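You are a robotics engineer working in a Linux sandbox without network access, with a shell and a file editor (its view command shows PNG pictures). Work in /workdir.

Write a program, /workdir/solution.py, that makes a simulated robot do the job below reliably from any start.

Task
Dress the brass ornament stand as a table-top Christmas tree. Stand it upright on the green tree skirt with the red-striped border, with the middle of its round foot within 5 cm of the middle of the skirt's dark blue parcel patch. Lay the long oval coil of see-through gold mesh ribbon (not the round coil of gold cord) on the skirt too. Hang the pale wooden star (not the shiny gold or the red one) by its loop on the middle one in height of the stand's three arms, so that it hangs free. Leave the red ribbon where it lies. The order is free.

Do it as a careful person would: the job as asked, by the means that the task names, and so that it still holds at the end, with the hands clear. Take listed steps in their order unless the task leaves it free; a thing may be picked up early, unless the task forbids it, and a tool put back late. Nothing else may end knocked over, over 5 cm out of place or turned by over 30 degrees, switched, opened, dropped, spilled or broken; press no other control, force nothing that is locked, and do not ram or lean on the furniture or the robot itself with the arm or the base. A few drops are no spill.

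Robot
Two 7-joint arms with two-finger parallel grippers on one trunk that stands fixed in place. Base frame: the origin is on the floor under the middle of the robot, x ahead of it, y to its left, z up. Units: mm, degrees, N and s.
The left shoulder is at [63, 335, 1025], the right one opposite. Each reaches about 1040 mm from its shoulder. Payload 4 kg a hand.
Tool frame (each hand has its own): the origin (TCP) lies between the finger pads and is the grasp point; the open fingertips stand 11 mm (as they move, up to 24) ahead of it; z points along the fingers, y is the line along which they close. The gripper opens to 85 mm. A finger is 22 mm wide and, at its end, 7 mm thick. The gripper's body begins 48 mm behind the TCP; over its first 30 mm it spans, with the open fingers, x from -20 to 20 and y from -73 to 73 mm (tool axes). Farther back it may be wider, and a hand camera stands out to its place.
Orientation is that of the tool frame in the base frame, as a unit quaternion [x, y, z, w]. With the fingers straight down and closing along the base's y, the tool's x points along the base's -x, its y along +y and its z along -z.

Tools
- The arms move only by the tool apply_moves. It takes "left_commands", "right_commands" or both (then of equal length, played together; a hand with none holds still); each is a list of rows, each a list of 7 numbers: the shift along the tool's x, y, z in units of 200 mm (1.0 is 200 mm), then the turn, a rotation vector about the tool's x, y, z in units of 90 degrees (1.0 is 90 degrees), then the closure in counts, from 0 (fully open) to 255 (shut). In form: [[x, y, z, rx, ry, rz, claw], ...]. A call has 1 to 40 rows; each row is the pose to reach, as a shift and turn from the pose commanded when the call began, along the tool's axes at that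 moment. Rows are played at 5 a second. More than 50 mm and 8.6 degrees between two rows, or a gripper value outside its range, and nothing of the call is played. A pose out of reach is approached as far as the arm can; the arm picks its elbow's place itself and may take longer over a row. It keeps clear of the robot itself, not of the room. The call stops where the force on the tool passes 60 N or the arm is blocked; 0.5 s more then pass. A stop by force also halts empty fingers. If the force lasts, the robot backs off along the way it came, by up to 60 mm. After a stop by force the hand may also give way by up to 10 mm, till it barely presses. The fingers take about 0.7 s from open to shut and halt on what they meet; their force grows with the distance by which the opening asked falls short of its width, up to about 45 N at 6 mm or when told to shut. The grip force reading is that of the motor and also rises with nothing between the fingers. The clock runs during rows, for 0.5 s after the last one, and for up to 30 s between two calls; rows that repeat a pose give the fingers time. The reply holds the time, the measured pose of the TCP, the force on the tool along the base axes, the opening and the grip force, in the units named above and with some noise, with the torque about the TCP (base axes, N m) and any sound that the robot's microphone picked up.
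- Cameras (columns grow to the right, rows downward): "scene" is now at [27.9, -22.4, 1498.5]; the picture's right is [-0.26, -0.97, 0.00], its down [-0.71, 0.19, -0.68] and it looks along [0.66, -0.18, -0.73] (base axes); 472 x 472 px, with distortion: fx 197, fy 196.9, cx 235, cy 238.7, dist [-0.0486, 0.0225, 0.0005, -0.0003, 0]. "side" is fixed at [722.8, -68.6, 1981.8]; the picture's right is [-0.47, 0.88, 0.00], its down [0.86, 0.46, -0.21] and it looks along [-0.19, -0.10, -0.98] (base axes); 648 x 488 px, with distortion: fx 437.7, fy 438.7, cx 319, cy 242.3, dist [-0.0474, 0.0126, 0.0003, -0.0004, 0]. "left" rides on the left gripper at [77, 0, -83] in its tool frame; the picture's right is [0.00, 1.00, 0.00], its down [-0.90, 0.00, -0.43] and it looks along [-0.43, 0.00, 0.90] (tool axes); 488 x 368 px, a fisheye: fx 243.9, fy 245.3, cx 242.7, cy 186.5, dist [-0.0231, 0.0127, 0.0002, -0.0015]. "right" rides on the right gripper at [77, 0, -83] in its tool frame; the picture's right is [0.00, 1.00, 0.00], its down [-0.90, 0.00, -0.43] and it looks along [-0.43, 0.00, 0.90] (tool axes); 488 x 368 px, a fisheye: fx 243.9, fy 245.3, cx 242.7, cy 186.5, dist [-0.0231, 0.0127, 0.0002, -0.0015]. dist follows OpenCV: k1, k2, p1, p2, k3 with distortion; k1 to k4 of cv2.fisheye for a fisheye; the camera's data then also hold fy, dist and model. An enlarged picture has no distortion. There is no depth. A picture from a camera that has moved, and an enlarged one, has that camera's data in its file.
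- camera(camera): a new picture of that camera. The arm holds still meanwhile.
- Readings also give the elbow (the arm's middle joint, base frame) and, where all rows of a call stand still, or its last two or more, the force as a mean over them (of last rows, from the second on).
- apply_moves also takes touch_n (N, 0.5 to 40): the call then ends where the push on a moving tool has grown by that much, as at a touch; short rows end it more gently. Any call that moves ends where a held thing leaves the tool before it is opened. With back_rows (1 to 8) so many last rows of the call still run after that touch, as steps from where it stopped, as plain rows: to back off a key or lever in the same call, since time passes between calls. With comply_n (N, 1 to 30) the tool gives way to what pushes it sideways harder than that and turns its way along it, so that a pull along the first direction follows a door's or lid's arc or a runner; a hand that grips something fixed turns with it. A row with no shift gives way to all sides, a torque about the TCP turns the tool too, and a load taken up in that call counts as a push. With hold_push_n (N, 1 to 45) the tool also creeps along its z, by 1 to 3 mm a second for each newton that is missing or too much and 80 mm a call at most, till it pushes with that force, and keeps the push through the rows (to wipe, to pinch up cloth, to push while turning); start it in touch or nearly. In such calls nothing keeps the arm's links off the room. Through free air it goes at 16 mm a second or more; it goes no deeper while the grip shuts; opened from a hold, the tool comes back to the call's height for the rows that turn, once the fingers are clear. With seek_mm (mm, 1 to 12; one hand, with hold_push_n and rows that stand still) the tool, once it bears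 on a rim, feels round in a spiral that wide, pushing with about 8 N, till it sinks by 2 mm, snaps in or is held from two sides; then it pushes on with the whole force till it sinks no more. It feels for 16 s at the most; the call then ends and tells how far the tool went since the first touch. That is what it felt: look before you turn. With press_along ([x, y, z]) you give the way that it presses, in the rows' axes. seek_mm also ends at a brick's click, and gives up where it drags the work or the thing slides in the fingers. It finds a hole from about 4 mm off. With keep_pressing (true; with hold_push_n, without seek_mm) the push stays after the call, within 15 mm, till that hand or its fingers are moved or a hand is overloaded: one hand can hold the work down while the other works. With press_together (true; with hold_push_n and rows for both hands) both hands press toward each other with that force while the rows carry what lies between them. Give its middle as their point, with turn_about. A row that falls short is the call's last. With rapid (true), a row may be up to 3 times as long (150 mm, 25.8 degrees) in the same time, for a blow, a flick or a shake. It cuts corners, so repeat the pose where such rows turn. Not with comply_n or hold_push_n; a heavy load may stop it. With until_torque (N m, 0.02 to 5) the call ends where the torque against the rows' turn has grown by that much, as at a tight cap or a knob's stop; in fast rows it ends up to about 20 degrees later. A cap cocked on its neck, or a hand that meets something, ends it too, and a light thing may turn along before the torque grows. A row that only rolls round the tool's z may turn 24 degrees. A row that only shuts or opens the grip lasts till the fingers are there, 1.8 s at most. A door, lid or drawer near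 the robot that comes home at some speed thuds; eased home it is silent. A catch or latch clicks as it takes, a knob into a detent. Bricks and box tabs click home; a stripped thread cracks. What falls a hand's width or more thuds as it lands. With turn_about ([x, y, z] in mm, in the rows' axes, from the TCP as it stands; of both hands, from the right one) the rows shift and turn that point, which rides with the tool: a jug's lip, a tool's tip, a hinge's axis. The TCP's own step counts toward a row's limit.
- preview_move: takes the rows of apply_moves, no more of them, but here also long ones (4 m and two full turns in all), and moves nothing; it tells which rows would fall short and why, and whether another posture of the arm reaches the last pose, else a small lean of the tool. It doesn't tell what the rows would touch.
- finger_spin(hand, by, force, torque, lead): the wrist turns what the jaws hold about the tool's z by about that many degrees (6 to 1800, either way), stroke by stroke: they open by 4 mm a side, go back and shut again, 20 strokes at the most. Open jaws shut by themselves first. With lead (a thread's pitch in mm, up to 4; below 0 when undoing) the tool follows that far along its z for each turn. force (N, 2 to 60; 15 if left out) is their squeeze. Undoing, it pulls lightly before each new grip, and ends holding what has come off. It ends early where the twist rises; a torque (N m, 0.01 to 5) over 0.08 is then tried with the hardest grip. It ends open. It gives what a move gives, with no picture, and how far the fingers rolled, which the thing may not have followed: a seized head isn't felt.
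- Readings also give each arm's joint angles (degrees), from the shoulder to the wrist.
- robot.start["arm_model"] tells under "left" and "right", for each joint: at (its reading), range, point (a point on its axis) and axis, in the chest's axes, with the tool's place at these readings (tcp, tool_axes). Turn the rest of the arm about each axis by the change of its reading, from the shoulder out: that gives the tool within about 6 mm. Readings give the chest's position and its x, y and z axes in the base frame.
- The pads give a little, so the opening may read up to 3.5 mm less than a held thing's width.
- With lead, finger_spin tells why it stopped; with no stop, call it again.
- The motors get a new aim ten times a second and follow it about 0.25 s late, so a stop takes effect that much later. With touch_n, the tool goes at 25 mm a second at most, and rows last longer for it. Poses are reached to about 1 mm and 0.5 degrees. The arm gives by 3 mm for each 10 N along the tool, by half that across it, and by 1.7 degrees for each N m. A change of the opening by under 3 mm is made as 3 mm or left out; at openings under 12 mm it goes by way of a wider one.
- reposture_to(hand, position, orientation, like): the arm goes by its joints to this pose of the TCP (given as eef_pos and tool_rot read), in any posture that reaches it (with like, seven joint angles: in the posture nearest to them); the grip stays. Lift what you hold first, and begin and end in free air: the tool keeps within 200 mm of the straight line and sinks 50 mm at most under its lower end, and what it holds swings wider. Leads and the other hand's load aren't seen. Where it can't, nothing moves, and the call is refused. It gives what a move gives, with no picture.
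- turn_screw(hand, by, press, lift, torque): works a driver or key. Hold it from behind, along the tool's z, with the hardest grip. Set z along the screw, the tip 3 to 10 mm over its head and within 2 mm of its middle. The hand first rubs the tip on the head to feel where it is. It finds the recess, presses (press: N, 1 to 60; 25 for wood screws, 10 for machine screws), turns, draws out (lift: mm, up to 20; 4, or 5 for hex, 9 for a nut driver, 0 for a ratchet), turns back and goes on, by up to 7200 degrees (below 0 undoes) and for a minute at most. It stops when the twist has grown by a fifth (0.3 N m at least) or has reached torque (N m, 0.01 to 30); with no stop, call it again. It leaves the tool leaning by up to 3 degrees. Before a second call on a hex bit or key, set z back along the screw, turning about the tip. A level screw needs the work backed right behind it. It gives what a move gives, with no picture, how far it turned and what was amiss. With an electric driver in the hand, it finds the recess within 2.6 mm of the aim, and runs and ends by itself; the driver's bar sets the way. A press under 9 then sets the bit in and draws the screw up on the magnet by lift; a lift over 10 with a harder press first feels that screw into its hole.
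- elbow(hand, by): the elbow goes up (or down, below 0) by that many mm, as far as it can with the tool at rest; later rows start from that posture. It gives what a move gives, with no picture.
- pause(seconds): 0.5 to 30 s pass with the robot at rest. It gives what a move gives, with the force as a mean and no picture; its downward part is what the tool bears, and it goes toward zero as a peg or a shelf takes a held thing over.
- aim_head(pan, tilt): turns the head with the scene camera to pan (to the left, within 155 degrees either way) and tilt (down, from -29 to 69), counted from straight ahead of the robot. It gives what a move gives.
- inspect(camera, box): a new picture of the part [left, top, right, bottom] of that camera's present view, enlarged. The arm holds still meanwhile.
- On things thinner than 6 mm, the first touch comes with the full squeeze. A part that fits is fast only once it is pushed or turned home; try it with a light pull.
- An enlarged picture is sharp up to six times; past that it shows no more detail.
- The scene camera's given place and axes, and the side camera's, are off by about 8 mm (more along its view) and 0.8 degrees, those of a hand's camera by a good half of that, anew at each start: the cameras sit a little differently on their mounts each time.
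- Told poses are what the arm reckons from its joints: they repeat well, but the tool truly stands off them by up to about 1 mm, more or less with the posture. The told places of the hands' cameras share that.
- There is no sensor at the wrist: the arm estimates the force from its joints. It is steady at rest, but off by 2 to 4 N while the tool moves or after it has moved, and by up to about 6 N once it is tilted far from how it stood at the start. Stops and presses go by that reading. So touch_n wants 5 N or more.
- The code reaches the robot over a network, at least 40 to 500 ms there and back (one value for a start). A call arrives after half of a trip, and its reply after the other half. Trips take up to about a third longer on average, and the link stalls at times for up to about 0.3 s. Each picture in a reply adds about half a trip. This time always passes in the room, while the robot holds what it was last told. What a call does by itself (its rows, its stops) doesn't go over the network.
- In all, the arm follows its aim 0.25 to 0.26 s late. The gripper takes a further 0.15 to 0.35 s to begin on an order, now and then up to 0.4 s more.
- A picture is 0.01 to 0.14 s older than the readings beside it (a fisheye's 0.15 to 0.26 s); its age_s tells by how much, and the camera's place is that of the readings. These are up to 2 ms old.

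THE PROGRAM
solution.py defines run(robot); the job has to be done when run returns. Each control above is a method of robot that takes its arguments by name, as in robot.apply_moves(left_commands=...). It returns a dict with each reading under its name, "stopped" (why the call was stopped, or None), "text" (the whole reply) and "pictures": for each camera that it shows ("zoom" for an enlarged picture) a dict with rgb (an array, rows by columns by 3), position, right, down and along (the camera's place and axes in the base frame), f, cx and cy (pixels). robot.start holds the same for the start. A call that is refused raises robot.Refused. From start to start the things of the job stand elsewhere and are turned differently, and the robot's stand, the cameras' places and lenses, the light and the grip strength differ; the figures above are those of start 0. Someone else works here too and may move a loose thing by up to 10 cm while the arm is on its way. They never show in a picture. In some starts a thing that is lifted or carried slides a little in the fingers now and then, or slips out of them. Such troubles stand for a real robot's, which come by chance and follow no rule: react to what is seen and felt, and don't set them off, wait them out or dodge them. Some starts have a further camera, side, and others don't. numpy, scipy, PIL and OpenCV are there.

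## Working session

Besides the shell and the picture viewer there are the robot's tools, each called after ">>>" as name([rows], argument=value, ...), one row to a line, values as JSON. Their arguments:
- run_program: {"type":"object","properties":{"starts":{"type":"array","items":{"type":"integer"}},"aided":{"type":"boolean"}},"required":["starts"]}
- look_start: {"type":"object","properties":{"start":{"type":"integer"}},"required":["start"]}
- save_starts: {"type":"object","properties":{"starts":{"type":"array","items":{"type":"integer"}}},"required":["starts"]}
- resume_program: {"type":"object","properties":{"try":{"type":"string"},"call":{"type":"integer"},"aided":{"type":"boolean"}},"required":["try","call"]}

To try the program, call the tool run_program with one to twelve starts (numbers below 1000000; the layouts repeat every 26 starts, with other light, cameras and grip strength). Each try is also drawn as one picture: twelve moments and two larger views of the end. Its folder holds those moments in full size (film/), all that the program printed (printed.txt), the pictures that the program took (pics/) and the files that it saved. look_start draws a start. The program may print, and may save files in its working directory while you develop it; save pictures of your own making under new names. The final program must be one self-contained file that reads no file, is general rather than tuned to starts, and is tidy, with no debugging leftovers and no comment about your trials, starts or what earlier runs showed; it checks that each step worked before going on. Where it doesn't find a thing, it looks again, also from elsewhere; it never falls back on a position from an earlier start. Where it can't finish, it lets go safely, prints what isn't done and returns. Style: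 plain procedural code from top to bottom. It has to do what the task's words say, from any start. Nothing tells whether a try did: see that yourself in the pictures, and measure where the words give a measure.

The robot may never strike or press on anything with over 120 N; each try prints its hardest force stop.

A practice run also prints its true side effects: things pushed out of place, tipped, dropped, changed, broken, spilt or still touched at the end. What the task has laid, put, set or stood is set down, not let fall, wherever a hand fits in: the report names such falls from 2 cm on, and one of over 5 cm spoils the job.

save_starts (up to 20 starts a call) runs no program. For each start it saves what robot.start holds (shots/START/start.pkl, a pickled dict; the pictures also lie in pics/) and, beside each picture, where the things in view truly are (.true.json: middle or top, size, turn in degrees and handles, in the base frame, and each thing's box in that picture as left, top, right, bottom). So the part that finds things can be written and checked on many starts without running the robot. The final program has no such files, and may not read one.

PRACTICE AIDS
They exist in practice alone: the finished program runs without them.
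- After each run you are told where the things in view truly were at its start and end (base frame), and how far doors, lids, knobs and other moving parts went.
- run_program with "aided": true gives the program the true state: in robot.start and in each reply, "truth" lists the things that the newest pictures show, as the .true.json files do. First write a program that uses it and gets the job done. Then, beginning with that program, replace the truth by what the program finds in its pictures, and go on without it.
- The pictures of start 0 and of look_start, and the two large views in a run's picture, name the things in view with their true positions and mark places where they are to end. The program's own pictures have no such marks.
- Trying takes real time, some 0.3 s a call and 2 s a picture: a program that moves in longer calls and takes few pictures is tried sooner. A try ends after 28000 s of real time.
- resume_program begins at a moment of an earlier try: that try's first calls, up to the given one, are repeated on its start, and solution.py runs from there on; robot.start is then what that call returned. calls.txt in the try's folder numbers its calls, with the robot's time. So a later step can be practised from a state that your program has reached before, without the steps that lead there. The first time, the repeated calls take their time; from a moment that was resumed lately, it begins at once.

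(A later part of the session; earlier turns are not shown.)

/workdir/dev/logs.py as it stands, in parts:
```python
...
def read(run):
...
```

>>> run_program(starts=[78,79,80,81,82,83,84,85,86,87,88,89], aided=true)

```text
start 78: the program ran to its end; ended at 371 s after 213 calls; force stops 0; side effects: none; picture: runs/025_start78/film.png
truly, at the start (base frame, mm): brass ornament stand middle [489.0, -442.0, 952.0], turned -144.0 degrees; tree skirt middle [726.0, 65.0, 766.0], its own corners [[579.0, -86.0, 771.0], [580.0, -86.0, 776.0], [579.0, -86.0, 762.0], [579.0, -86.0, 767.0]], 26% lying open; gold wired mesh ribbon middle [708.0, 381.0, 792.0], its own corners [[570.0, 375.0, 760.0], [570.0, 375.0, 823.0], [731.0, 442.0, 823.0], [731.0, 442.0, 760.0]], 14% lying open; wooden star ornament middle [430.0, -103.0, 764.0], turned 180.0 degrees; middle arm of the stand top [536.0, -486.0, 1022.0], turned 61.0 degrees
truly, at the end (base frame, mm): brass ornament stand middle [725.0, 145.0, 962.0], turned 146.0 degrees; tree skirt middle [726.0, 65.0, 766.0], its own corners [[579.0, -86.0, 771.0], [580.0, -86.0, 776.0], [579.0, -86.0, 762.0], [579.0, -86.0, 767.0]], 26% lying open; gold wired mesh ribbon middle [578.0, 86.0, 806.0], its own corners [[654.0, -16.0, 772.0], [657.0, -13.0, 835.0], [524.0, 75.0, 840.0], [522.0, 75.0, 777.0]], 16% lying open; wooden star ornament middle [700.0, 88.0, 978.0], turned -10.0 degrees; middle arm of the stand top [700.0, 86.0, 1032.0], turned -9.0 degrees; gold cord garland middle [514.0, 647.0, 765.0]; red ribbon middle [646.0, 481.0, 762.0], its own corners [[875.0, 512.0, 767.0], [875.0, 449.0, 767.0], [413.0, 449.0, 762.0], [413.0, 512.0, 762.0]], 38% lying open
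truly, parts that move: right back drawer slides from 0 (shut) to 320 (open) mm: 0 at the start, 0 to 0 on the way, 0 at the end; middle back drawer slides from 0 (shut) to 320 (open) mm: 0 at the start, 0 to 0 on the way, 0 at the end
cpu 48 s

start 79: the program ran to its end; ended at 389 s after 215 calls; force stops 0; side effects: none; picture: runs/025_start79/film.png
truly, at the start (base frame, mm): brass ornament stand middle [462.0, -524.0, 952.0], turned -170.0 degrees; tree skirt middle [726.0, -35.0, 766.0], its own corners [[579.0, -186.0, 771.0], [580.0, -186.0, 776.0], [579.0, -186.0, 762.0], [579.0, -186.0, 767.0]], 26% lying open; gold wired mesh ribbon middle [708.0, 281.0, 792.0], its own corners [[570.0, 275.0, 760.0], [570.0, 275.0, 823.0], [731.0, 342.0, 823.0], [731.0, 342.0, 760.0]], 14% lying open; wooden star ornament middle [430.0, -203.0, 764.0], turned 180.0 degrees; middle arm of the stand top [485.0, -584.0, 1022.0], turned 35.0 degrees
truly, at the end (base frame, mm): brass ornament stand middle [724.0, 47.0, 962.0], turned 145.0 degrees; tree skirt middle [726.0, -35.0, 766.0], its own corners [[579.0, -186.0, 771.0], [580.0, -186.0, 776.0], [579.0, -186.0, 762.0], [579.0, -186.0, 767.0]], 26% lying open; gold wired mesh ribbon middle [562.0, 28.0, 808.0], its own corners [[549.0, 199.0, 802.0], [487.0, 189.0, 800.0], [492.0, 3.0, 837.0], [507.0, 10.0, 776.0]], 18% lying open; wooden star ornament middle [697.0, -13.0, 978.0], turned -8.0 degrees; middle arm of the stand top [698.0, -12.0, 1032.0], turned -10.0 degrees; gold cord garland middle [514.0, 547.0, 765.0]; red ribbon middle [646.0, 381.0, 762.0], its own corners [[875.0, 412.0, 767.0], [875.0, 349.0, 767.0], [413.0, 349.0, 762.0], [413.0, 412.0, 762.0]], 38% lying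 open; pine cone ornament middle [425.0, 730.0, 810.0], turned -90.0 degrees; pine cone ornament middle [500.0, 730.0, 810.0], turned -90.0 degrees; banded green bauble middle [718.0, 475.0, 798.0], turned -135.0 degrees; silver bell ornament middle [575.0, 730.0, 806.0], turned -90.0 degrees; matte green bauble middle [718.0, 546.0, 798.0], turned -135.0 degrees
truly, parts that move: right back drawer slides from 0 (shut) to 320 (open) mm: 0 at the start, 0 to 0 on the way, 0 at the end; middle back drawer slides from 0 (shut) to 320 (open) mm: 0 at the start, 0 to 0 on the way, 0 at the end
cpu 47 s

start 80: the program ran to its end; ended at 402 s after 204 calls; force stops 0; side effects: none; picture: runs/025_start80/film.png
truly, at the start (base frame, mm): brass ornament stand middle [541.0, -463.0, 952.0], turned -89.0 degrees; tree skirt middle [776.0, -35.0, 766.0], its own corners [[629.0, -186.0, 771.0], [630.0, -186.0, 776.0], [629.0, -186.0, 762.0], [629.0, -186.0, 767.0]], 26% lying open; gold wired mesh ribbon middle [758.0, 281.0, 792.0], its own corners [[620.0, 275.0, 760.0], [620.0, 275.0, 823.0], [781.0, 342.0, 823.0], [781.0, 342.0, 760.0]], 14% lying open; wooden star ornament middle [480.0, -203.0, 764.0], turned 180.0 degrees; middle arm of the stand top [604.0, -450.0, 1022.0], turned 116.0 degrees
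truly, at the end (base frame, mm): brass ornament stand middle [768.0, 43.0, 962.0], turned 143.0 degrees; tree skirt middle [776.0, -35.0, 766.0], its own corners [[629.0, -186.0, 771.0], [630.0, -186.0, 776.0], [629.0, -186.0, 762.0], [629.0, -186.0, 767.0]], 26% lying open; gold wired mesh ribbon middle [605.0, 5.0, 805.0], its own corners [[405.0, 236.0, 800.0], [370.0, 184.0, 799.0], [558.0, -15.0, 841.0], [558.0, -14.0, 778.0]], 20% lying open; wooden star ornament middle [740.0, -13.0, 978.0], turned -13.0 degrees; middle arm of the stand top [740.0, -15.0, 1032.0], turned -12.0 degrees; gold cord garland middle [564.0, 547.0, 765.0]; red ribbon middle [696.0, 381.0, 762.0], its own corners [[925.0, 412.0, 767.0], [925.0, 349.0, 767.0], [463.0, 349.0, 762.0], [463.0, 412.0, 762.0]], 38% lying open
truly, parts that move: right back drawer slides from 0 (shut) to 320 (open) mm: 0 at the start, 0 to 0 on the way, 0 at the end; middle back drawer slides from 0 (shut) to 320 (open) mm: 0 at the start, 0 to 0 on the way, 0 at the end
cpu 44 s

start 81: the program ran to its end; ended at 326 s after 178 calls; force stops 0; side effects: none; picture: runs/025_start81/film.png
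truly, at the start (base frame, mm): brass ornament stand middle [580.0, -359.0, 952.0], turned 32.0 degrees; tree skirt middle [676.0, 66.0, 766.0], its own corners [[529.0, -86.0, 771.0], [530.0, -85.0, 776.0], [529.0, -86.0, 762.0], [529.0, -86.0, 767.0]], 26% lying open; gold wired mesh ribbon middle [658.0, 382.0, 792.0], its own corners [[519.0, 375.0, 760.0], [519.0, 375.0, 823.0], [681.0, 442.0, 823.0], [681.0, 442.0, 760.0]], 14% lying open; wooden star ornament middle [380.0, -103.0, 764.0], turned -180.0 degrees; middle arm of the stand top [536.0, -312.0, 1022.0], turned -123.0 degrees
truly, at the end (base frame, mm): brass ornament stand middle [674.0, 152.0, 962.0], turned 149.0 degrees; tree skirt middle [676.0, 66.0, 766.0], its own corners [[529.0, -86.0, 771.0], [530.0, -85.0, 776.0], [529.0, -86.0, 762.0], [529.0, -86.0, 767.0]], 26% lying open; gold wired mesh ribbon middle [524.0, 107.0, 805.0], its own corners [[371.0, 343.0, 806.0], [328.0, 297.0, 810.0], [480.0, 82.0, 838.0], [476.0, 82.0, 775.0]], 18% lying open; wooden star ornament middle [651.0, 88.0, 978.0], turned -9.0 degrees; middle arm of the stand top [651.0, 91.0, 1032.0], turned -6.0 degrees; gold cord garland middle [464.0, 648.0, 765.0]; red ribbon middle [596.0, 481.0, 762.0], its own corners [[825.0, 512.0, 767.0], [825.0, 449.0, 767.0], [363.0, 450.0, 762.0], [363.0, 512.0, 762.0]], 38% lying open; pine cone ornament middle [375.0, 830.0, 810.0], turned -90.0 degrees; pine cone ornament middle [450.0, 830.0, 810.0], turned -90.0 degrees; banded green bauble middle [668.0, 575.0, 798.0], turned -135.0 degrees; matte green bauble middle [668.0, 646.0, 798.0], turned -135.0 degrees; silver bell ornament middle [525.0, 830.0, 806.0], turned -90.0 degrees; shiny green bauble middle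 [668.0, 716.0, 798.0], turned -135.0 degrees
truly, parts that move: right back drawer slides from 0 (shut) to 320 (open) mm: 0 at the start, 0 to 0 on the way, 0 at the end; middle back drawer slides from 0 (shut) to 320 (open) mm: 0 at the start, 0 to 0 on the way, 0 at the end
cpu 42 s

start 82: the program ran to its end; ended at 320 s after 182 calls; force stops 0; side effects: none; picture: runs/025_start82/film.png
truly, at the start (base frame, mm): brass ornament stand middle [660.0, -540.0, 952.0], turned -23.0 degrees; tree skirt middle [776.0, 15.0, 766.0], its own corners [[629.0, -136.0, 771.0], [630.0, -136.0, 776.0], [629.0, -136.0, 762.0], [629.0, -136.0, 767.0]], 26% lying open; gold wired mesh ribbon middle [758.0, 331.0, 792.0], its own corners [[620.0, 325.0, 760.0], [620.0, 325.0, 823.0], [781.0, 392.0, 823.0], [781.0, 392.0, 760.0]], 14% lying open; wooden star ornament middle [480.0, -153.0, 764.0], turned 180.0 degrees; middle arm of the stand top [674.0, -477.0, 1022.0], turned -178.0 degrees
truly, at the end (base frame, mm): brass ornament stand middle [765.0, 100.0, 962.0], turned 142.0 degrees; tree skirt middle [776.0, 15.0, 766.0], its own corners [[629.0, -136.0, 771.0], [630.0, -136.0, 776.0], [629.0, -136.0, 762.0], [629.0, -136.0, 767.0]], 26% lying open; gold wired mesh ribbon middle [605.0, 73.0, 806.0], its own corners [[668.0, -40.0, 774.0], [674.0, -36.0, 836.0], [549.0, 68.0, 841.0], [550.0, 69.0, 778.0]], 16% lying open; wooden star ornament middle [735.0, 44.0, 978.0], turned -12.0 degrees; middle arm of the stand top [735.0, 42.0, 1032.0], turned -13.0 degrees; gold cord garland middle [564.0, 597.0, 765.0]
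truly, parts that move: right back drawer slides from 0 (shut) to 320 (open) mm: 0 at the start, 0 to 0 on the way, 0 at the end; middle back drawer slides from 0 (shut) to 320 (open) mm: 0 at the start, 0 to 0 on the way, 0 at the end
cpu 43 s

start 83: the program ran to its end; ended at 342 s after 167 calls; force stops 0; side effects: none; picture: runs/025_start83/film.png
truly, at the start (base frame, mm): brass ornament stand middle [617.0, -277.0, 952.0], turned 88.0 degrees; tree skirt middle [726.0, 65.0, 766.0], its own corners [[579.0, -86.0, 771.0], [580.0, -86.0, 776.0], [579.0, -86.0, 762.0], [579.0, -86.0, 767.0]], 26% lying open; gold wired mesh ribbon middle [708.0, 381.0, 792.0], its own corners [[570.0, 375.0, 760.0], [570.0, 375.0, 823.0], [731.0, 442.0, 823.0], [731.0, 442.0, 760.0]], 14% lying open; wooden star ornament middle [430.0, -103.0, 764.0], turned 180.0 degrees; middle arm of the stand top [554.0, -287.0, 1022.0], turned -67.0 degrees
truly, at the end (base frame, mm): brass ornament stand middle [720.0, 154.0, 962.0], turned 149.0 degrees; tree skirt middle [726.0, 65.0, 766.0], its own corners [[579.0, -86.0, 771.0], [580.0, -86.0, 776.0], [579.0, -86.0, 762.0], [579.0, -86.0, 767.0]], 26% lying open; gold wired mesh ribbon middle [576.0, 107.0, 806.0], its own corners [[513.0, 272.0, 795.0], [458.0, 243.0, 792.0], [515.0, 84.0, 840.0], [513.0, 84.0, 778.0]], 16% lying open; wooden star ornament middle [698.0, 96.0, 978.0], turned -8.0 degrees; middle arm of the stand top [698.0, 93.0, 1032.0], turned -6.0 degrees; gold cord garland middle [514.0, 647.0, 765.0]; red ribbon middle [646.0, 481.0, 762.0], its own corners [[875.0, 512.0, 767.0], [875.0, 449.0, 767.0], [413.0, 449.0, 762.0], [413.0, 512.0, 762.0]], 38% lying open
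truly, parts that move: right back drawer slides from 0 (shut) to 320 (open) mm: 0 at the start, 0 to 0 on the way, 0 at the end; middle back drawer slides from 0 (shut) to 320 (open) mm: 0 at the start, 0 to 0 on the way, 0 at the end
cpu 39 s

start 84: the program ran to its end; ended at 331 s after 178 calls; force stops 0; side effects: none; picture: runs/025_start84/film.png
truly, at the start (base frame, mm): brass ornament stand middle [527.0, -433.0, 952.0], turned 60.0 degrees; tree skirt middle [776.0, 65.0, 766.0], its own corners [[629.0, -86.0, 771.0], [630.0, -86.0, 776.0], [629.0, -86.0, 762.0], [629.0, -86.0, 767.0]], 26% lying open; gold wired mesh ribbon middle [758.0, 381.0, 792.0], its own corners [[620.0, 375.0, 760.0], [620.0, 375.0, 823.0], [781.0, 442.0, 823.0], [781.0, 442.0, 760.0]], 14% lying open; wooden star ornament middle [480.0, -103.0, 764.0], turned 180.0 degrees; middle arm of the stand top [466.0, -412.0, 1022.0], turned -95.0 degrees
truly, at the end (base frame, mm): brass ornament stand middle [769.0, 150.0, 962.0], turned 143.0 degrees; tree skirt middle [776.0, 65.0, 766.0], its own corners [[629.0, -86.0, 771.0], [630.0, -86.0, 776.0], [629.0, -86.0, 762.0], [629.0, -86.0, 767.0]], 26% lying open; gold wired mesh ribbon middle [608.0, 130.0, 810.0], its own corners [[602.0, 297.0, 800.0], [540.0, 283.0, 798.0], [539.0, 105.0, 837.0], [556.0, 114.0, 776.0]], 19% lying open; wooden star ornament middle [741.0, 93.0, 978.0], turned -12.0 degrees; middle arm of the stand top [741.0, 91.0, 1032.0], turned -12.0 degrees; gold cord garland middle [564.0, 647.0, 765.0]; red ribbon middle [696.0, 481.0, 762.0], its own corners [[925.0, 512.0, 767.0], [925.0, 449.0, 767.0], [463.0, 449.0, 762.0], [463.0, 512.0, 762.0]], 38% lying open
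truly, parts that move: right back drawer slides from 0 (shut) to 320 (open) mm: 0 at the start, 0 to 0 on the way, 0 at the end; middle back drawer slides from 0 (shut) to 320 (open) mm: 0 at the start, 0 to 0 on the way, 0 at the end
cpu 42 s

start 85: the program ran to its end; ended at 338 s after 170 calls; force stops 0; side effects: none; picture: runs/025_start85/film.png
truly, at the start (base frame, mm): brass ornament stand middle [660.0, -374.0, 952.0], turned -6.0 degrees; tree skirt middle [726.0, 65.0, 766.0], its own corners [[579.0, -86.0, 771.0], [580.0, -86.0, 776.0], [579.0, -86.0, 762.0], [579.0, -86.0, 767.0]], 26% lying open; gold wired mesh ribbon middle [708.0, 381.0, 792.0], its own corners [[570.0, 375.0, 760.0], [570.0, 375.0, 823.0], [731.0, 442.0, 823.0], [731.0, 442.0, 760.0]], 14% lying open; wooden star ornament middle [430.0, -103.0, 764.0], turned 180.0 degrees; middle arm of the stand top [655.0, -309.0, 1022.0], turned -161.0 degrees
truly, at the end (base frame, mm): brass ornament stand middle [724.0, 151.0, 962.0], turned 146.0 degrees; tree skirt middle [726.0, 65.0, 766.0], its own corners [[579.0, -86.0, 771.0], [580.0, -86.0, 776.0], [579.0, -86.0, 762.0], [579.0, -86.0, 767.0]], 26% lying open; gold wired mesh ribbon middle [576.0, 107.0, 807.0], its own corners [[534.0, 283.0, 798.0], [476.0, 259.0, 798.0], [506.0, 77.0, 836.0], [522.0, 87.0, 776.0]], 18% lying open; wooden star ornament middle [698.0, 92.0, 978.0], turned -10.0 degrees; middle arm of the stand top [698.0, 92.0, 1032.0], turned -9.0 degrees; gold cord garland middle [514.0, 647.0, 765.0]; red ribbon middle [646.0, 481.0, 762.0], its own corners [[875.0, 512.0, 767.0], [875.0, 449.0, 767.0], [413.0, 449.0, 762.0], [413.0, 512.0, 762.0]], 38% lying open
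truly, parts that move: right back drawer slides from 0 (shut) to 320 (open) mm: 0 at the start, 0 to 0 on the way, 0 at the end; middle back drawer slides from 0 (shut) to 320 (open) mm: 0 at the start, 0 to 0 on the way, 0 at the end
cpu 41 s

start 86: the program ran to its end; ended at 472 s after 201 calls; force stops 0; side effects: none; picture: runs/025_start86/film.png
truly, at the start (base frame, mm): brass ornament stand middle [619.0, -361.0, 952.0], turned -66.0 degrees; tree skirt middle [726.0, 65.0, 766.0], its own corners [[579.0, -86.0, 771.0], [580.0, -86.0, 776.0], [579.0, -86.0, 762.0], [579.0, -86.0, 767.0]], 26% lying open; gold wired mesh ribbon middle [708.0, 381.0, 792.0], its own corners [[570.0, 375.0, 760.0], [570.0, 375.0, 823.0], [731.0, 442.0, 823.0], [731.0, 442.0, 760.0]], 14% lying open; wooden star ornament middle [430.0, -103.0, 764.0], turned 180.0 degrees; middle arm of the stand top [671.0, -324.0, 1022.0], turned 139.0 degrees
truly, at the end (base frame, mm): brass ornament stand middle [718.0, 149.0, 962.0], turned 146.0 degrees; tree skirt middle [726.0, 65.0, 766.0], its own corners [[579.0, -86.0, 771.0], [580.0, -86.0, 776.0], [579.0, -86.0, 762.0], [579.0, -86.0, 767.0]], 26% lying open; gold wired mesh ribbon middle [557.0, 130.0, 809.0], its own corners [[547.0, 301.0, 801.0], [485.0, 290.0, 799.0], [484.0, 104.0, 836.0], [503.0, 114.0, 777.0]], 18% lying open; wooden star ornament middle [693.0, 89.0, 978.0], turned -11.0 degrees; middle arm of the stand top [692.0, 90.0, 1032.0], turned -9.0 degrees; gold cord garland middle [514.0, 647.0, 765.0]; red ribbon middle [646.0, 481.0, 762.0], its own corners [[875.0, 512.0, 767.0], [875.0, 449.0, 767.0], [413.0, 449.0, 762.0], [413.0, 512.0, 762.0]], 38% lying open
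truly, parts that move: right back drawer slides from 0 (shut) to 320 (open) mm: 0 at the start, 0 to 0 on the way, 0 at the end; middle back drawer slides from 0 (shut) to 320 (open) mm: 0 at the start, 0 to 0 on the way, 0 at the end
cpu 47 s

start 87: the program ran to its end; ended at 446 s after 217 calls; force stops 0; side effects: none; picture: runs/025_start87/film.png
truly, at the start (base frame, mm): brass ornament stand middle [542.0, -571.0, 952.0], turned -138.0 degrees; tree skirt middle [676.0, -34.0, 766.0], its own corners [[529.0, -186.0, 771.0], [530.0, -185.0, 776.0], [529.0, -186.0, 762.0], [529.0, -186.0, 767.0]], 26% lying open; gold wired mesh ribbon middle [658.0, 282.0, 792.0], its own corners [[519.0, 275.0, 760.0], [519.0, 275.0, 823.0], [681.0, 342.0, 823.0], [681.0, 342.0, 760.0]], 14% lying open; wooden star ornament middle [380.0, -203.0, 764.0], turned -180.0 degrees; middle arm of the stand top [594.0, -610.0, 1022.0], turned 67.0 degrees
truly, at the end (base frame, mm): brass ornament stand middle [674.0, 47.0, 962.0], turned 159.0 degrees; tree skirt middle [676.0, -34.0, 766.0], its own corners [[529.0, -186.0, 771.0], [530.0, -185.0, 776.0], [529.0, -186.0, 762.0], [529.0, -186.0, 767.0]], 26% lying open; gold wired mesh ribbon middle [511.0, 25.0, 806.0], its own corners [[479.0, 221.0, 801.0], [418.0, 204.0, 802.0], [460.0, 6.0, 839.0], [459.0, 9.0, 776.0]], 17% lying open; wooden star ornament middle [662.0, -14.0, 978.0], turned 3.0 degrees; middle arm of the stand top [662.0, -16.0, 1032.0], turned 4.0 degrees; gold cord garland middle [464.0, 548.0, 765.0]; red ribbon middle [596.0, 381.0, 762.0], its own corners [[825.0, 412.0, 767.0], [825.0, 349.0, 767.0], [363.0, 350.0, 762.0], [363.0, 412.0, 762.0]], 38% lying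 open; pine cone ornament middle [375.0, 730.0, 810.0], turned -90.0 degrees; pine cone ornament middle [450.0, 730.0, 810.0], turned -90.0 degrees; banded green bauble middle [668.0, 475.0, 798.0], turned -135.0 degrees; matte green bauble middle [668.0, 546.0, 798.0], turned -135.0 degrees; silver bell ornament middle [525.0, 730.0, 806.0], turned -90.0 degrees
truly, parts that move: right back drawer slides from 0 (shut) to 320 (open) mm: 0 at the start, 0 to 0 on the way, 0 at the end; middle back drawer slides from 0 (shut) to 320 (open) mm: 0 at the start, 0 to 0 on the way, 0 at the end
cpu 46 s

start 88: the program ran to its end; ended at 3256 s after 1629 calls; force stops 0; side effects: none; picture: runs/025_start88/film.png
truly, at the start (base frame, mm): brass ornament stand middle [648.0, -441.0, 952.0], turned -120.0 degrees; tree skirt middle [726.0, 15.0, 766.0], its own corners [[579.0, -136.0, 771.0], [580.0, -136.0, 776.0], [579.0, -136.0, 762.0], [579.0, -136.0, 767.0]], 26% lying open; gold wired mesh ribbon middle [708.0, 331.0, 792.0], its own corners [[570.0, 325.0, 760.0], [570.0, 325.0, 823.0], [731.0, 392.0, 823.0], [731.0, 392.0, 760.0]], 14% lying open; wooden star ornament middle [430.0, -153.0, 764.0], turned 180.0 degrees; middle arm of the stand top [709.0, -463.0, 1022.0], turned 85.0 degrees
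truly, at the end (base frame, mm): brass ornament stand middle [664.0, -267.0, 962.0], turned -145.0 degrees; tree skirt middle [726.0, 16.0, 766.0], its own corners [[580.0, -133.0, 771.0], [581.0, -133.0, 776.0], [580.0, -134.0, 762.0], [580.0, -134.0, 767.0]], 26% lying open; gold wired mesh ribbon middle [548.0, 90.0, 811.0], its own corners [[551.0, 236.0, 796.0], [490.0, 221.0, 795.0], [482.0, 64.0, 840.0], [493.0, 70.0, 778.0]], 19% lying open; wooden star ornament middle [450.0, -120.0, 764.0], turned -60.0 degrees; middle arm of the stand top [706.0, -319.0, 1029.0], turned 60.0 degrees; gold cord garland middle [514.0, 597.0, 765.0]; red ribbon middle [646.0, 431.0, 762.0], its own corners [[875.0, 462.0, 767.0], [875.0, 399.0, 767.0], [413.0, 399.0, 762.0], [413.0, 462.0, 762.0]], 38% lying open
truly, parts that move: right back drawer slides from 0 (shut) to 320 (open) mm: 0 at the start, 0 to 0 on the way, 0 at the end; middle back drawer slides from 0 (shut) to 320 (open) mm: 0 at the start, 0 to 0 on the way, 0 at the end
Not done: the stand is not on the patch
Not done: the wooden star does not hang on the middle arm
cpu 665 s

start 89: the program ran to its end; ended at 401 s after 208 calls; force stops 0; side effects: none; picture: runs/025_start89/film.png
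truly, at the start (base frame, mm): brass ornament stand middle [511.0, -528.0, 952.0], turned -155.0 degrees; tree skirt middle [776.0, -35.0, 766.0], its own corners [[629.0, -186.0, 771.0], [630.0, -186.0, 776.0], [629.0, -186.0, 762.0], [629.0, -186.0, 767.0]], 26% lying open; gold wired mesh ribbon middle [758.0, 281.0, 792.0], its own corners [[620.0, 275.0, 760.0], [620.0, 275.0, 823.0], [781.0, 342.0, 823.0], [781.0, 342.0, 760.0]], 14% lying open; wooden star ornament middle [480.0, -203.0, 764.0], turned 180.0 degrees; middle arm of the stand top [548.0, -581.0, 1022.0], turned 50.0 degrees
truly, at the end (base frame, mm): brass ornament stand middle [774.0, 53.0, 962.0], turned 142.0 degrees; tree skirt middle [776.0, -35.0, 766.0], its own corners [[629.0, -186.0, 771.0], [630.0, -186.0, 776.0], [629.0, -186.0, 762.0], [629.0, -186.0, 767.0]], 26% lying open; gold wired mesh ribbon middle [614.0, 33.0, 809.0], its own corners [[606.0, 193.0, 800.0], [544.0, 182.0, 796.0], [547.0, 8.0, 836.0], [560.0, 15.0, 775.0]], 18% lying open; wooden star ornament middle [744.0, -5.0, 978.0], turned -12.0 degrees; middle arm of the stand top [744.0, -5.0, 1032.0], turned -13.0 degrees; gold cord garland middle [564.0, 547.0, 765.0]; red ribbon middle [696.0, 381.0, 762.0], its own corners [[925.0, 412.0, 767.0], [925.0, 349.0, 767.0], [463.0, 349.0, 762.0], [463.0, 412.0, 762.0]], 38% lying open; pine cone ornament middle [475.0, 730.0, 810.0], turned -90.0 degrees
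truly, parts that move: right back drawer slides from 0 (shut) to 320 (open) mm: 0 at the start, 0 to 0 on the way, 0 at the end; middle back drawer slides from 0 (shut) to 320 (open) mm: 0 at the start, 0 to 0 on the way, 0 at the end
cpu 46 s
```

```bash
cd /workdir; python3 dev/rep.py runs/025_start{78,79,80,81,82,83,84,85,86,87,89} | cut -c1-260; grep -n -v '^   #' runs/025_start88/trace.txt | head -90 | cut -c1-200
```

```text
== 025_start78 rib 1 stand 2 pick 1 thread 1 put 0 rej 0 stand 0.56 coil 0.70 star 1.05 post 0.65 held_stand 0.49 held_loop 0.46 arms 0.51 hung_star 0.58 check 0.11
== 025_start79 rib 1 stand 2 pick 1 thread 1 put 0 rej 0 stand 0.71 coil 0.51 star 1.17 post 0.84 held_stand 0.58 held_loop 0.45 arms 0.62 hung_star 0.58 check 0.12
== 025_start80 rib 1 stand 2 pick 1 thread 1 put 0 rej 0 stand 0.66 coil 0.77 star 1.11 post 0.71 held_stand 0.58 held_loop 0.45 arms 0.44 hung_star 0.58 check 0.09
== 025_start81 rib 1 stand 1 pick 1 thread 1 put 0 rej 1 stand 0.61 coil 0.75 star 0.97 post 0.68 held_stand 0.41 held_loop 0.38 arms 0.46 hung_star 0.71 check 0.16
   @ find_hung_star [ 2.4 -1.8 69.  -6.4] 0.41 REJECTED err
== 025_start82 rib 1 stand 1 pick 1 thread 1 put 0 rej 0 stand 0.55 coil 0.77 star 1.05 post 0.60 held_stand 0.39 held_loop 0.38 arms 0.52 hung_star 0.50 check 0.14
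== 025_start83 rib 1 stand 1 pick 1 thread 1 put 0 rej 0 stand 0.64 coil 0.67 star 0.92 post 0.57 held_stand 0.43 held_loop 0.44 arms 0.48 hung_star 0.49 check 0.07
== 025_start84 rib 1 stand 1 pick 1 thread 1 put 0 rej 0 stand 0.66 coil 0.62 star 1.21 post 0.84 held_stand 0.43 held_loop 0.44 arms 0.61 hung_star 0.69 check 0.13
== 025_start85 rib 1 stand 1 pick 1 thread 1 put 0 rej 0 stand 0.66 coil 0.69 star 1.17 post 0.74 held_stand 0.39 held_loop 0.43 arms 0.62 hung_star 0.57 check 0.11
== 025_start86 rib 1 stand 2 pick 1 thread 1 put 0 rej 0 stand 0.61 coil 0.72 star 1.09 post 0.55 held_stand 0.51 held_loop 0.42 arms 0.52 hung_star 0.48 check 0.09
== 025_start87 rib 1 stand 2 pick 1 thread 1 put 0 rej 0 stand 0.59 coil 0.50 star 1.10 post 0.71 held_stand 0.41 held_loop 0.43 arms 0.58 hung_star 0.49 check 0.12
== 025_start89 rib 1 stand 2 pick 1 thread 1 put 0 rej 0 stand 0.61 coil 0.59 star 1.11 post 0.83 held_stand 0.34 held_loop 0.38 arms 0.52 hung_star 0.60 check 0.08
1:  > survey 
14:    @ find_stand [ 641.7 -455.5  746.   353.1] 0.45 ok err [  2.5   0.6 -14.   -1.9]
15:    @ find_coil [704.4 342.8 757.7   1.9] 0.66 ok err 
16:    @ find_star [ 430.4 -125.3  753.8  125.8    0.     0. ] 0.65 ok err [   0.4    4.7   -6.2 -144.2]
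17:  < survey True t36
18:  table 757.7 patch [691.9 110.3 767.7] true [692.  99.]
23:  > place_stand False 
24:  > locate right stand 
26:    @ find_stand [ 640.5 -455.1  760.2  354.8] 0.62 ok err [ 1.2  1.   0.2 -0.2]
27:  < locate True t61
28:  > carry_stand 
32:    @ find_post [ 636.9 -454.5  759.7  354.8] 0.60 ok err [-2.3  1.6 -0.3 -0.2]
34:    @ find_post [ 636.7 -455.9  763.   354.8] 0.64 ok err [-2.6  0.3  3.  -0.2]
37:    @ find_held_stand [ 643.9 -452.8  750.   354.7] 0.60 ok err [  6.6   2.4 -10.   -0.3]
38:    @@ sag 13.4 true 3.4
39:      ## TRUE 34 brass ornament stand [646.0, -440.0, 952.0] -> [646.0, -441.0, 989.0] -120.0 0
41:    @ find_held_stand [ 643.2 -453.3  787.1  353.7] 0.53 ok err [ 6.   2.9 -8.9 -1.3]
42:    @@ sag 12.5 true 3.6
43:      ## TRUE 37 brass ornament stand [646.0, -441.0, 989.0] -> [651.0, -409.0, 991.0] -125.0 0
45:    @ find_held_stand [ 648.5 -419.5  789.7  350.9] 0.56 ok err [ 7.6  3.8 -7.3  0.9]
46:    @@ sag 12.0 true 4.7
47:      ## TRUE 40 brass ornament stand [651.0, -409.0, 991.0] -> [657.0, -376.0, 985.0] -129.0 0
49:    @ find_held_stand [ 650.9 -386.   783.4  345.4] 0.69 ok err [ 4.9  3.6 -8.6 -0.6]
50:    @@ sag 17.6 true 9.0
51:      ## TRUE 43 brass ornament stand [657.0, -376.0, 985.0] -> [663.0, -344.0, 989.0] -134.0 0
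53:    @ find_held_stand [ 656.  -353.2  787.8  339.2] 0.59 ok err [ 5.2  3.4 -8.2 -1.8]
54:    @@ sag 17.2 true 9.0
55:      ## TRUE 46 brass ornament stand [663.0, -344.0, 989.0] -> [666.0, -315.0, 952.0] -137.0 0
57:    @ find_held_stand [ 657.7 -322.   752.1  338.4] 0.54 ok err [ 5.5  4.9 -7.9  0.4]
58:    @@ sag 57.7 true 49.8
59:      ## TRUE 49 brass ornament stand [665.0, -315.0, 952.0] -> [664.0, -312.0, 983.0] -137.0 1
61:    @ find_held_stand [ 655.5 -319.2  782.8  340.4] 0.53 ok err [ 3.3  3.7 -6.2  2.4]
62:    @@ sag 57.7 true 51.5
63:      ## TRUE 52 brass ornament stand [665.0, -311.0, 984.0] -> [670.0, -280.0, 987.0] -142.0 1
65:    @ find_held_stand [ 660.1 -286.8  787.6  336.3] 0.45 ok err [ 3.9  3.9 -5.4  3.3]
66:    @@ sag 57.2 true 51.8
67:      ## TRUE 55 brass ornament stand [670.0, -280.0, 987.0] -> [655.0, -260.0, 962.0] -145.0 7
70:      ## TRUE 57 brass ornament stand [656.0, -260.0, 963.0] -> [664.0, -267.0, 962.0] -145.0 7
75:  < carry_stand None t118
76:  > locate right stand 
79:    @ find_stand [ 653.1 -258.9  775.3   88.9] 0.26 REJECTED err [  3.5  18.2  19.3 118.9]
84:    @ find_stand [ 666.7 -256.5  755.9   -5.9] 0.23 REJECTED err [17.  20.5 -0.1 24.1]
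86:    @ find_stand [948.  551.1 754.2 174.2] 0.24 REJECTED err [ 298.3  828.2   -1.8 -155.8]
88:    @ find_stand [ 666.2 -256.6  763.4  324.1] 0.25 REJECTED err [16.5 20.4  7.4 -5.9]
93:    @ find_stand [ 659.6 -257.4  767.4  118.4] 0.27 REJECTED err [ 10.   19.6  11.4 148.4]
95:    @ find_stand [ 663.6 -258.7  764.8  206.4] 0.27 REJECTED err [  14.    18.3    8.8 -123.6]
98:    @ find_stand [ 661.3 -253.8  774.6  219.5] 0.23 REJECTED err [  11.6   23.2   18.6 -110.5]
100:    @ find_stand [ 668.  -258.6  757.9  267.2] 0.26 REJECTED err [ 18.4  18.4   1.9 -62.8]
102:    @ find_stand [ 666.3 -256.4  760.8  308.1] 0.24 REJECTED err [ 16.6  20.7   4.8 -21.9]
107:    @ find_stand [ 659.3 -258.1  768.2  118.1] 0.29 REJECTED err [  9.6  19.   12.2 148.1]
108:  < locate False t189
109:  < place_stand False t189
110:  > hang_star 
111:  > locate right star 
114:    @ find_star [ 430.2 -130.2  760.1  270.2    0.     0. ] 1.02 ok err [ 0.2 -0.2  0.1  0.2]
115:    @ find_star [ 430.  -130.3  759.9  270.2    0.     0. ] 0.98 ok err [ 0.  -0.3 -0.1  0.2]
116:  < locate True t195
117:  > pick_star [] 
121:    @ find_star [ 430.8 -128.8  759.8  270.3    0.     0. ] 1.03 ok err [ 0.8  1.2 -0.2  0.3]
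123:    @ find_star [ 430.8 -129.2  759.6  270.2    0.     0. ] 0.98 ok err [ 0.8  0.8 -0.4  0.2]
128:      ## TRUE 116 wooden star ornament [431.0, -153.0, 764.0] -> [430.0, -154.0, 859.0] 180.0 90
130:  < pick_star (18.0, 90.0) t225
131:  > thread_star True 
132:  < thread_star False t225
133:  > put_star_down (18.0, 90.0) 
134:      ## TRUE 117 wooden star ornament [430.0, -154.0, 859.0] -> [457.0, -132.0, 882.0] -156.0 92
136:      ## TRUE 118 wooden star ornament [457.0, -132.0, 882.0] -> [442.0, -151.0, 839.0] -150.0 90
138:      ## TRUE 119 wooden star ornament [442.0, -151.0, 839.0] -> [442.0, -152.0, 764.0] -150.0 90
142:  < put_star_down None t238
143:  > place_stand 
144:  > locate right stand 
147:    @ find_stand [ 662.  -256.   770.6  348.9] 0.24 REJECTED err [12.3 21.1 14.6 18.9]
150:    @ find_stand [ 659.7 -257.2  767.8  118. ] 0.28 REJECTED err [ 10.   19.9  11.8 148. ]
153:    @ find_stand [945.  545.9 758.9 175.9] 0.23 REJECTED err [ 295.3  822.9    2.9 -154.1]
155:    @ find_stand [ 665.5 -255.7  767.6  324. ] 0.25 REJECTED err [15.8 21.3 11.6 -6. ]
157:    @ find_stand [ 663.3 -256.3  761.4   96.2] 0.23 REJECTED err [ 13.7  20.8   5.4 126.2]
159:    @ find_stand [ 663.7 -256.8  762.1  152.2] 0.26 REJECTED err [  14.    20.3    6.1 -177.8]
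161:    @ find_stand [ 659.4 -256.5  767.7  121. ] 0.27 REJECTED err [  9.7  20.5  11.7 151. ]
164:    @ find_stand [ 664.5 -258.7  760.2  269. ] 0.25 REJECTED err [ 14.9  18.3   4.2 -61. ]
166:    @ find_stand [ 665.3 -255.   768.6   56.1] 0.26 REJECTED err [15.6 22.1 12.6 86.1]
168:    @ find_stand [ 662.5 -255.9  769.6  349.1] 0.23 REJECTED err [12.8 21.1 13.6 19.1]
169:  < locate False t297
170:  < place_stand False t297
171:  > locate right star 
173:    @ find_star [ 430.4 -130.   757.6  300.     0.     0. ] 1.02 ok err [-0.1  2.1 -2.4  0. ]
174:  < locate True t302
175:  > pick_star [] 
177:    @ find_star [ 430.6 -130.   757.2  300.2    0.     0. ] 1.06 ok err [ 0.1  2.1 -2.8  0.2]
179:    @ find_star [ 431.1 -130.2  759.3  300.     0.     0. ] 0.93 ok err [ 0.6  1.9 -0.7  0. ]
184:      ## TRUE 165 wooden star ornament [443.0, -151.0, 764.0] -> [442.0, -151.0, 858.0] -150.0 90
```

```bash
cd /workdir; cat dev/logs.py | head -30; cat > dev/ends.py <<'E'
import sys; sys.path.insert(0,'/workdir/dev')
from logs import *
from PIL import Image, ImageDraw
ims=[]
for f in sys.argv[1:]:
    L=read(f); e=[e for e in L if 'lay_ribbon' in e['tag']][-1]
    im=Image.fromarray(e['pic']['rgb']).resize((400,300)); ImageDraw.Draw(im).text((3,3),f[5:]); ims.append(im)
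m=Image.new('RGB',(1600,300*((len(ims)+3)//4)))
for i,im in enumerate(ims): m.paste(im,(400*(i%4),300*(i//4)))
m.save('/workdir/view/ends.png')
E
python3 dev/ends.py runs/025_start*
```

```text
import pickle, glob, cv2, numpy as np
from scipy.spatial.transform import Rotation
def read(run):
    L = pickle.load(open(run + '/log.pkl', 'rb'))
    for e in L:
        p = e['pic']
        p['rgb'] = cv2.imdecode(p['rgb'], cv2.IMREAD_COLOR)
        cam = e['kw'].get('camera')
        e['cam'] = cam; e['zoom'] = 'box' in e['kw']
        if cam in ('left', 'right'):
            n = e['now']
            p['hand'] = (np.array(n[cam + '_eef_pos'], float), Rotation.from_quat(n[cam + '_tool_rot']).as_matrix(), n[cam + '_opening'])
        else: p['hand'] = None
    return L
from PIL import Image
def montage(ims, nc, out, W=400, H=None, labels=None):
    H = H or W * 3 // 4
    nr = (len(ims) + nc - 1) // nc
    M = np.zeros((nr * H, nc * W, 3), np.uint8)
    for k, im in enumerate(ims):
        if im.ndim == 2: im = np.stack([im] * 3, -1)
        im = np.ascontiguousarray(np.clip(im, 0, 255).astype(np.uint8))
        s = min(W / im.shape[1], H / im.shape[0])
        im = cv2.resize(im, (int(im.shape[1] * s), int(im.shape[0] * s)), interpolation=cv2.INTER_AREA if s < 1 else cv2.INTER_LINEAR)
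        if labels: cv2.putText(im, str(labels[k]), (5, 15), 0, 0.5, (0, 255, 255), 1)
        M[k // nc * H:k // nc * H + im.shape[0], k % nc * W:k % nc * W + im.shape[1]] = im
    Image.fromarray(M).save('view/' + out + '.png')
```

View /workdir/view/ends.png

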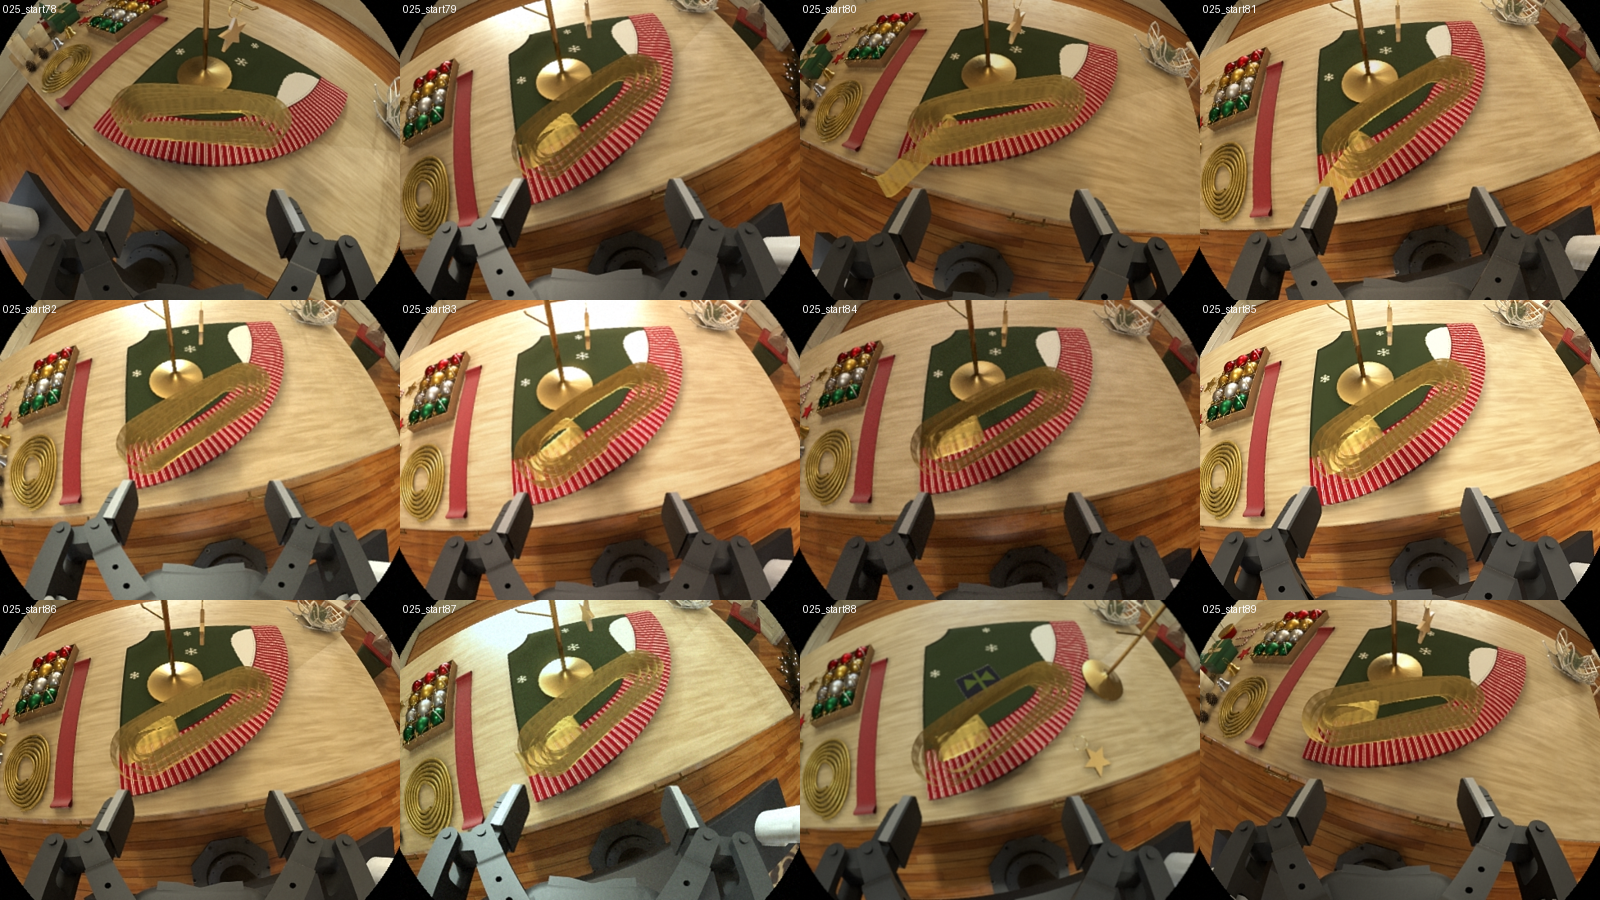

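```bash
cd /workdir; sed -n 28,80p runs/025_start88/trace.txt | cut -c1-230
```

```text
  > carry_stand 
   #24 t68 repost r p[648, -749, 1271] q[-35, 17, -4, 86, 69, 8, -43] F[0.2, -0.2, -1.4] o85.2/0  
   #25 t71 repost r p[386, -960, 984] q[-88, 46, -11, 77, 117, -49, -44] F[1.6, -1.7, 0.0] o85.2/0  
   #26 t74 repost r p[561, -580, 871] q[-56, 64, -3, 70, 124, -87, -42] F[1.3, 0.6, -2.2] o85.2/0  
    @ find_post [ 636.9 -454.5  759.7  354.8] 0.60 ok err [-2.3  1.6 -0.3 -0.2]
   #28 t77 apply_ r p[601, -513, 858] q[-51, 63, -5, 77, 119, -80, -40] F[-1.6, 1.6, -2.5] o85.2/0  
    @ find_post [ 636.7 -455.9  763.   354.8] 0.64 ok err [-2.6  0.3  3.  -0.2]
   #30 t82 apply_ r p[636, -455, 848] q[-45, 63, -7, 81, 115, -73, -39] F[0.0, 0.6, -2.8] o85.2/0  
   #31 t84 apply_ r p[636, -456, 848] q[-45, 63, -7, 81, 115, -73, -39] F[2.0, 0.1, -3.6] o11.5/41  
    @ find_held_stand [ 643.9 -452.8  750.   354.7] 0.60 ok err [  6.6   2.4 -10.   -0.3]
    @@ sag 13.4 true 3.4
      ## TRUE 34 brass ornament stand [646.0, -440.0, 952.0] -> [646.0, -441.0, 989.0] -120.0 0
   #34 t87 apply_ r p[637, -456, 885] q[-45, 59, -7, 81, 115, -75, -42] F[2.8, 3.1, -9.5] o11.5/41  
    @ find_held_stand [ 643.2 -453.3  787.1  353.7] 0.53 ok err [ 6.   2.9 -8.9 -1.3]
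    @@ sag 12.5 true 3.6
      ## TRUE 37 brass ornament stand [646.0, -441.0, 989.0] -> [651.0, -409.0, 991.0] -125.0 0
   #37 t89 apply_ r p[641, -422, 887] q[-44, 56, -9, 91, 108, -67, -37] F[0.8, 0.9, -11.2] o11.5/40  
    @ find_held_stand [ 648.5 -419.5  789.7  350.9] 0.56 ok err [ 7.6  3.8 -7.3  0.9]
    @@ sag 12.0 true 4.7
      ## TRUE 40 brass ornament stand [651.0, -409.0, 991.0] -> [657.0, -376.0, 985.0] -129.0 0
   #40 t92 apply_ r p[644, -388, 886] q[-43, 53, -12, 100, 99, -59, -31] F[1.5, -0.4, -8.6] o11.5/41  
    @ find_held_stand [ 650.9 -386.   783.4  345.4] 0.69 ok err [ 4.9  3.6 -8.6 -0.6]
    @@ sag 17.6 true 9.0
      ## TRUE 43 brass ornament stand [657.0, -376.0, 985.0] -> [663.0, -344.0, 989.0] -134.0 0
   #43 t94 apply_ r p[650, -356, 890] q[-40, 51, -15, 108, 87, -52, -22] F[0.2, 2.4, -9.1] o11.5/41  
    @ find_held_stand [ 656.  -353.2  787.8  339.2] 0.59 ok err [ 5.2  3.4 -8.2 -1.8]
    @@ sag 17.2 true 9.0
      ## TRUE 46 brass ornament stand [663.0, -344.0, 989.0] -> [666.0, -315.0, 952.0] -137.0 0
   #46 t96 apply_ r p[654, -323, 895] q[-37, 50, -18, 115, 72, -50, -12] F[1.7, -2.7, -0.5] o11.5/41  
    @ find_held_stand [ 657.7 -322.   752.1  338.4] 0.54 ok err [ 5.5  4.9 -7.9  0.4]
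    @@ sag 57.7 true 49.8
      ## TRUE 49 brass ornament stand [665.0, -315.0, 952.0] -> [664.0, -312.0, 983.0] -137.0 1
   #49 t99 apply_ r p[652, -321, 926] q[-38, 45, -19, 115, 74, -48, -18] F[1.3, 1.0, -12.3] o11.5/41  
    @ find_held_stand [ 655.5 -319.2  782.8  340.4] 0.53 ok err [ 3.3  3.7 -6.2  2.4]
    @@ sag 57.7 true 51.5
      ## TRUE 52 brass ornament stand [665.0, -311.0, 984.0] -> [670.0, -280.0, 987.0] -142.0 1
   #52 t101 apply_ r p[657, -288, 930] q[-31, 42, -19, 120, 57, -46, -9] F[0.9, -1.5, -11.3] o11.5/40  
    @ find_held_stand [ 660.1 -286.8  787.6  336.3] 0.45 ok err [ 3.9  3.9 -5.4  3.3]
    @@ sag 57.2 true 51.8
      ## TRUE 55 brass ornament stand [670.0, -280.0, 987.0] -> [655.0, -260.0, 962.0] -145.0 7
   #55 t104 apply_ r p[663, -256, 936] q[-22, 41, -18, 124, 39, -49, 0] F[-0.2, -4.0, 0.9] o7.9/37  
   #56 t106 apply_ r p[664, -256, 936] q[-23, 41, -18, 124, 39, -49, -1] F[0.7, -2.0, -4.3] o7.9/36 stopped in row 7 (right hand): the force on the tool changed by as much as was asked; the commanded pose now lies on the row's lin
      ## TRUE 57 brass ornament stand [656.0, -260.0, 963.0] -> [664.0, -267.0, 962.0] -145.0 7
   #57 t108 apply_ r p[664, -256, 935] q[-22, 41, -18, 124, 38, -49, 0] F[0.9, 0.2, -2.4] o85.2/0  
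   #58 t113 apply_ r p[664, -255, 853] q[-20, 54, -14, 124, 35, -59, 8] F[0.9, 0.1, -1.2] o84.8/0  
   #59 t114 apply_ r p[664, -255, 853] q[-20, 54, -14, 124, 35, -59, 8] F[1.0, 0.0, -1.2] o84.8/0  
   #60 t118 apply_ r p[534, -323, 879] q[-37, 50, -9, 143, 52, -70, 15] F[1.1, 1.0, -2.0] o85.2/0  
  < carry_stand None t118
  > locate right stand 
   #61 t121 repost r p[476, -414, 909] q[-51, 39, 2, 135, 88, -67, -20] F[1.5, 1.4, -1.8] o85.2/0  
   #62 t124 repost r p[414, -443, 1163] q[-61, 2, 2, 111, 121, -86, -64] F[0.9, -1.3, -1.4] o85.2/0  
    @ find_stand [ 653.1 -258.9  775.3   88.9] 0.26 REJECTED err [  3.5  18.2  19.3 118.9]
   #65 t129 repost r p[585, -466, 1277] q[-47, 0, -8, 106, 97, -47, -59] F[0.6, -1.7, -2.5] o85.2/0  
```

```bash
cd /workdir; cat sol/p1_move.py dev/exp2.py > solution.py; echo "ALONG, SIDE, HEIGHT, DIP, LIFT, LEAN, SPEED, IN = 100, -42, 40, 67., 160, 0, 110, -30" >> solution.py; grep -n "carry_ribbon" runs/018_start58/trace.txt; sed -n '/> carry_ribbon/,/< carry_ribbon/p' runs/018_start58/trace.txt | cut -c1-170
```

```text
190:  > carry_ribbon {'wary': True}
206:  < carry_ribbon None t280
  > carry_ribbon {'wary': True}
   #142 t241 repost l p[691, 532, 1037] q[-35, 47, -12, 44, -20, 82, 65] F[-0.3, 0.2, 0.0] o85.1/0  
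   #143 t243 repost l p[757, 477, 1051] q[-18, 47, -4, 38, -10, 78, 35] F[0.1, -0.1, 0.1] o85.1/0  
   #144 t245 repost l p[805, 421, 884] q[-7, 59, 4, 41, -6, 65, 10] F[-0.4, -1.5, -0.4] o85.1/0  
    @ coil check 0.21
   #146 t250 apply_ l p[805, 421, 795] q[-7, 64, 4, 47, -7, 54, 11] F[-0.5, -0.9, 0.5] o85.1/0  
   #147 t256 apply_ l p[805, 421, 795] q[-7, 64, 4, 47, -7, 54, 11] F[-0.5, -0.8, 0.6] o3.0/12  
      ## TRUE 148 gold wired mesh ribbon [758.0, 380.0, 792.0] -> [762.0, 377.0, 899.0] None None
   #148 t261 apply_ l p[805, 421, 935] q[-7, 58, 4, 34, -6, 73, 10] F[0.5, 0.0, -3.0] o3.0/12  
      ## TRUE 149 gold wired mesh ribbon [762.0, 377.0, 899.0] -> [619.0, 93.0, 903.0] None None
   #149 t268 apply_ l p[569, 110, 940] q[43, 51, 39, 55, -18, 92, -132] F[-0.2, -1.0, -0.4] o3.0/12  
      ## TRUE 150 gold wired mesh ribbon [619.0, 93.0, 903.0] -> [624.0, 94.0, 803.0] None None
   #150 t273 apply_ l p[568, 110, 806] q[44, 59, 36, 65, -22, 75, -132] F[1.1, -0.4, 3.1] o3.0/11  
   #151 t275 apply_ l p[567, 110, 805] q[44, 59, 36, 66, -22, 75, -132] F[0.0, -0.5, -1.7] o58.8/0  
   #152 t278 apply_ l p[568, 110, 924] q[43, 51, 38, 58, -18, 89, -132] F[0.0, -1.3, -0.7] o58.8/0  
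   #153 t280 apply_ l p[568, 110, 925] q[43, 51, 38, 57, -18, 89, -132] F[0.0, -1.4, -0.7] o84.7/0  
  < carry_ribbon None t280
```

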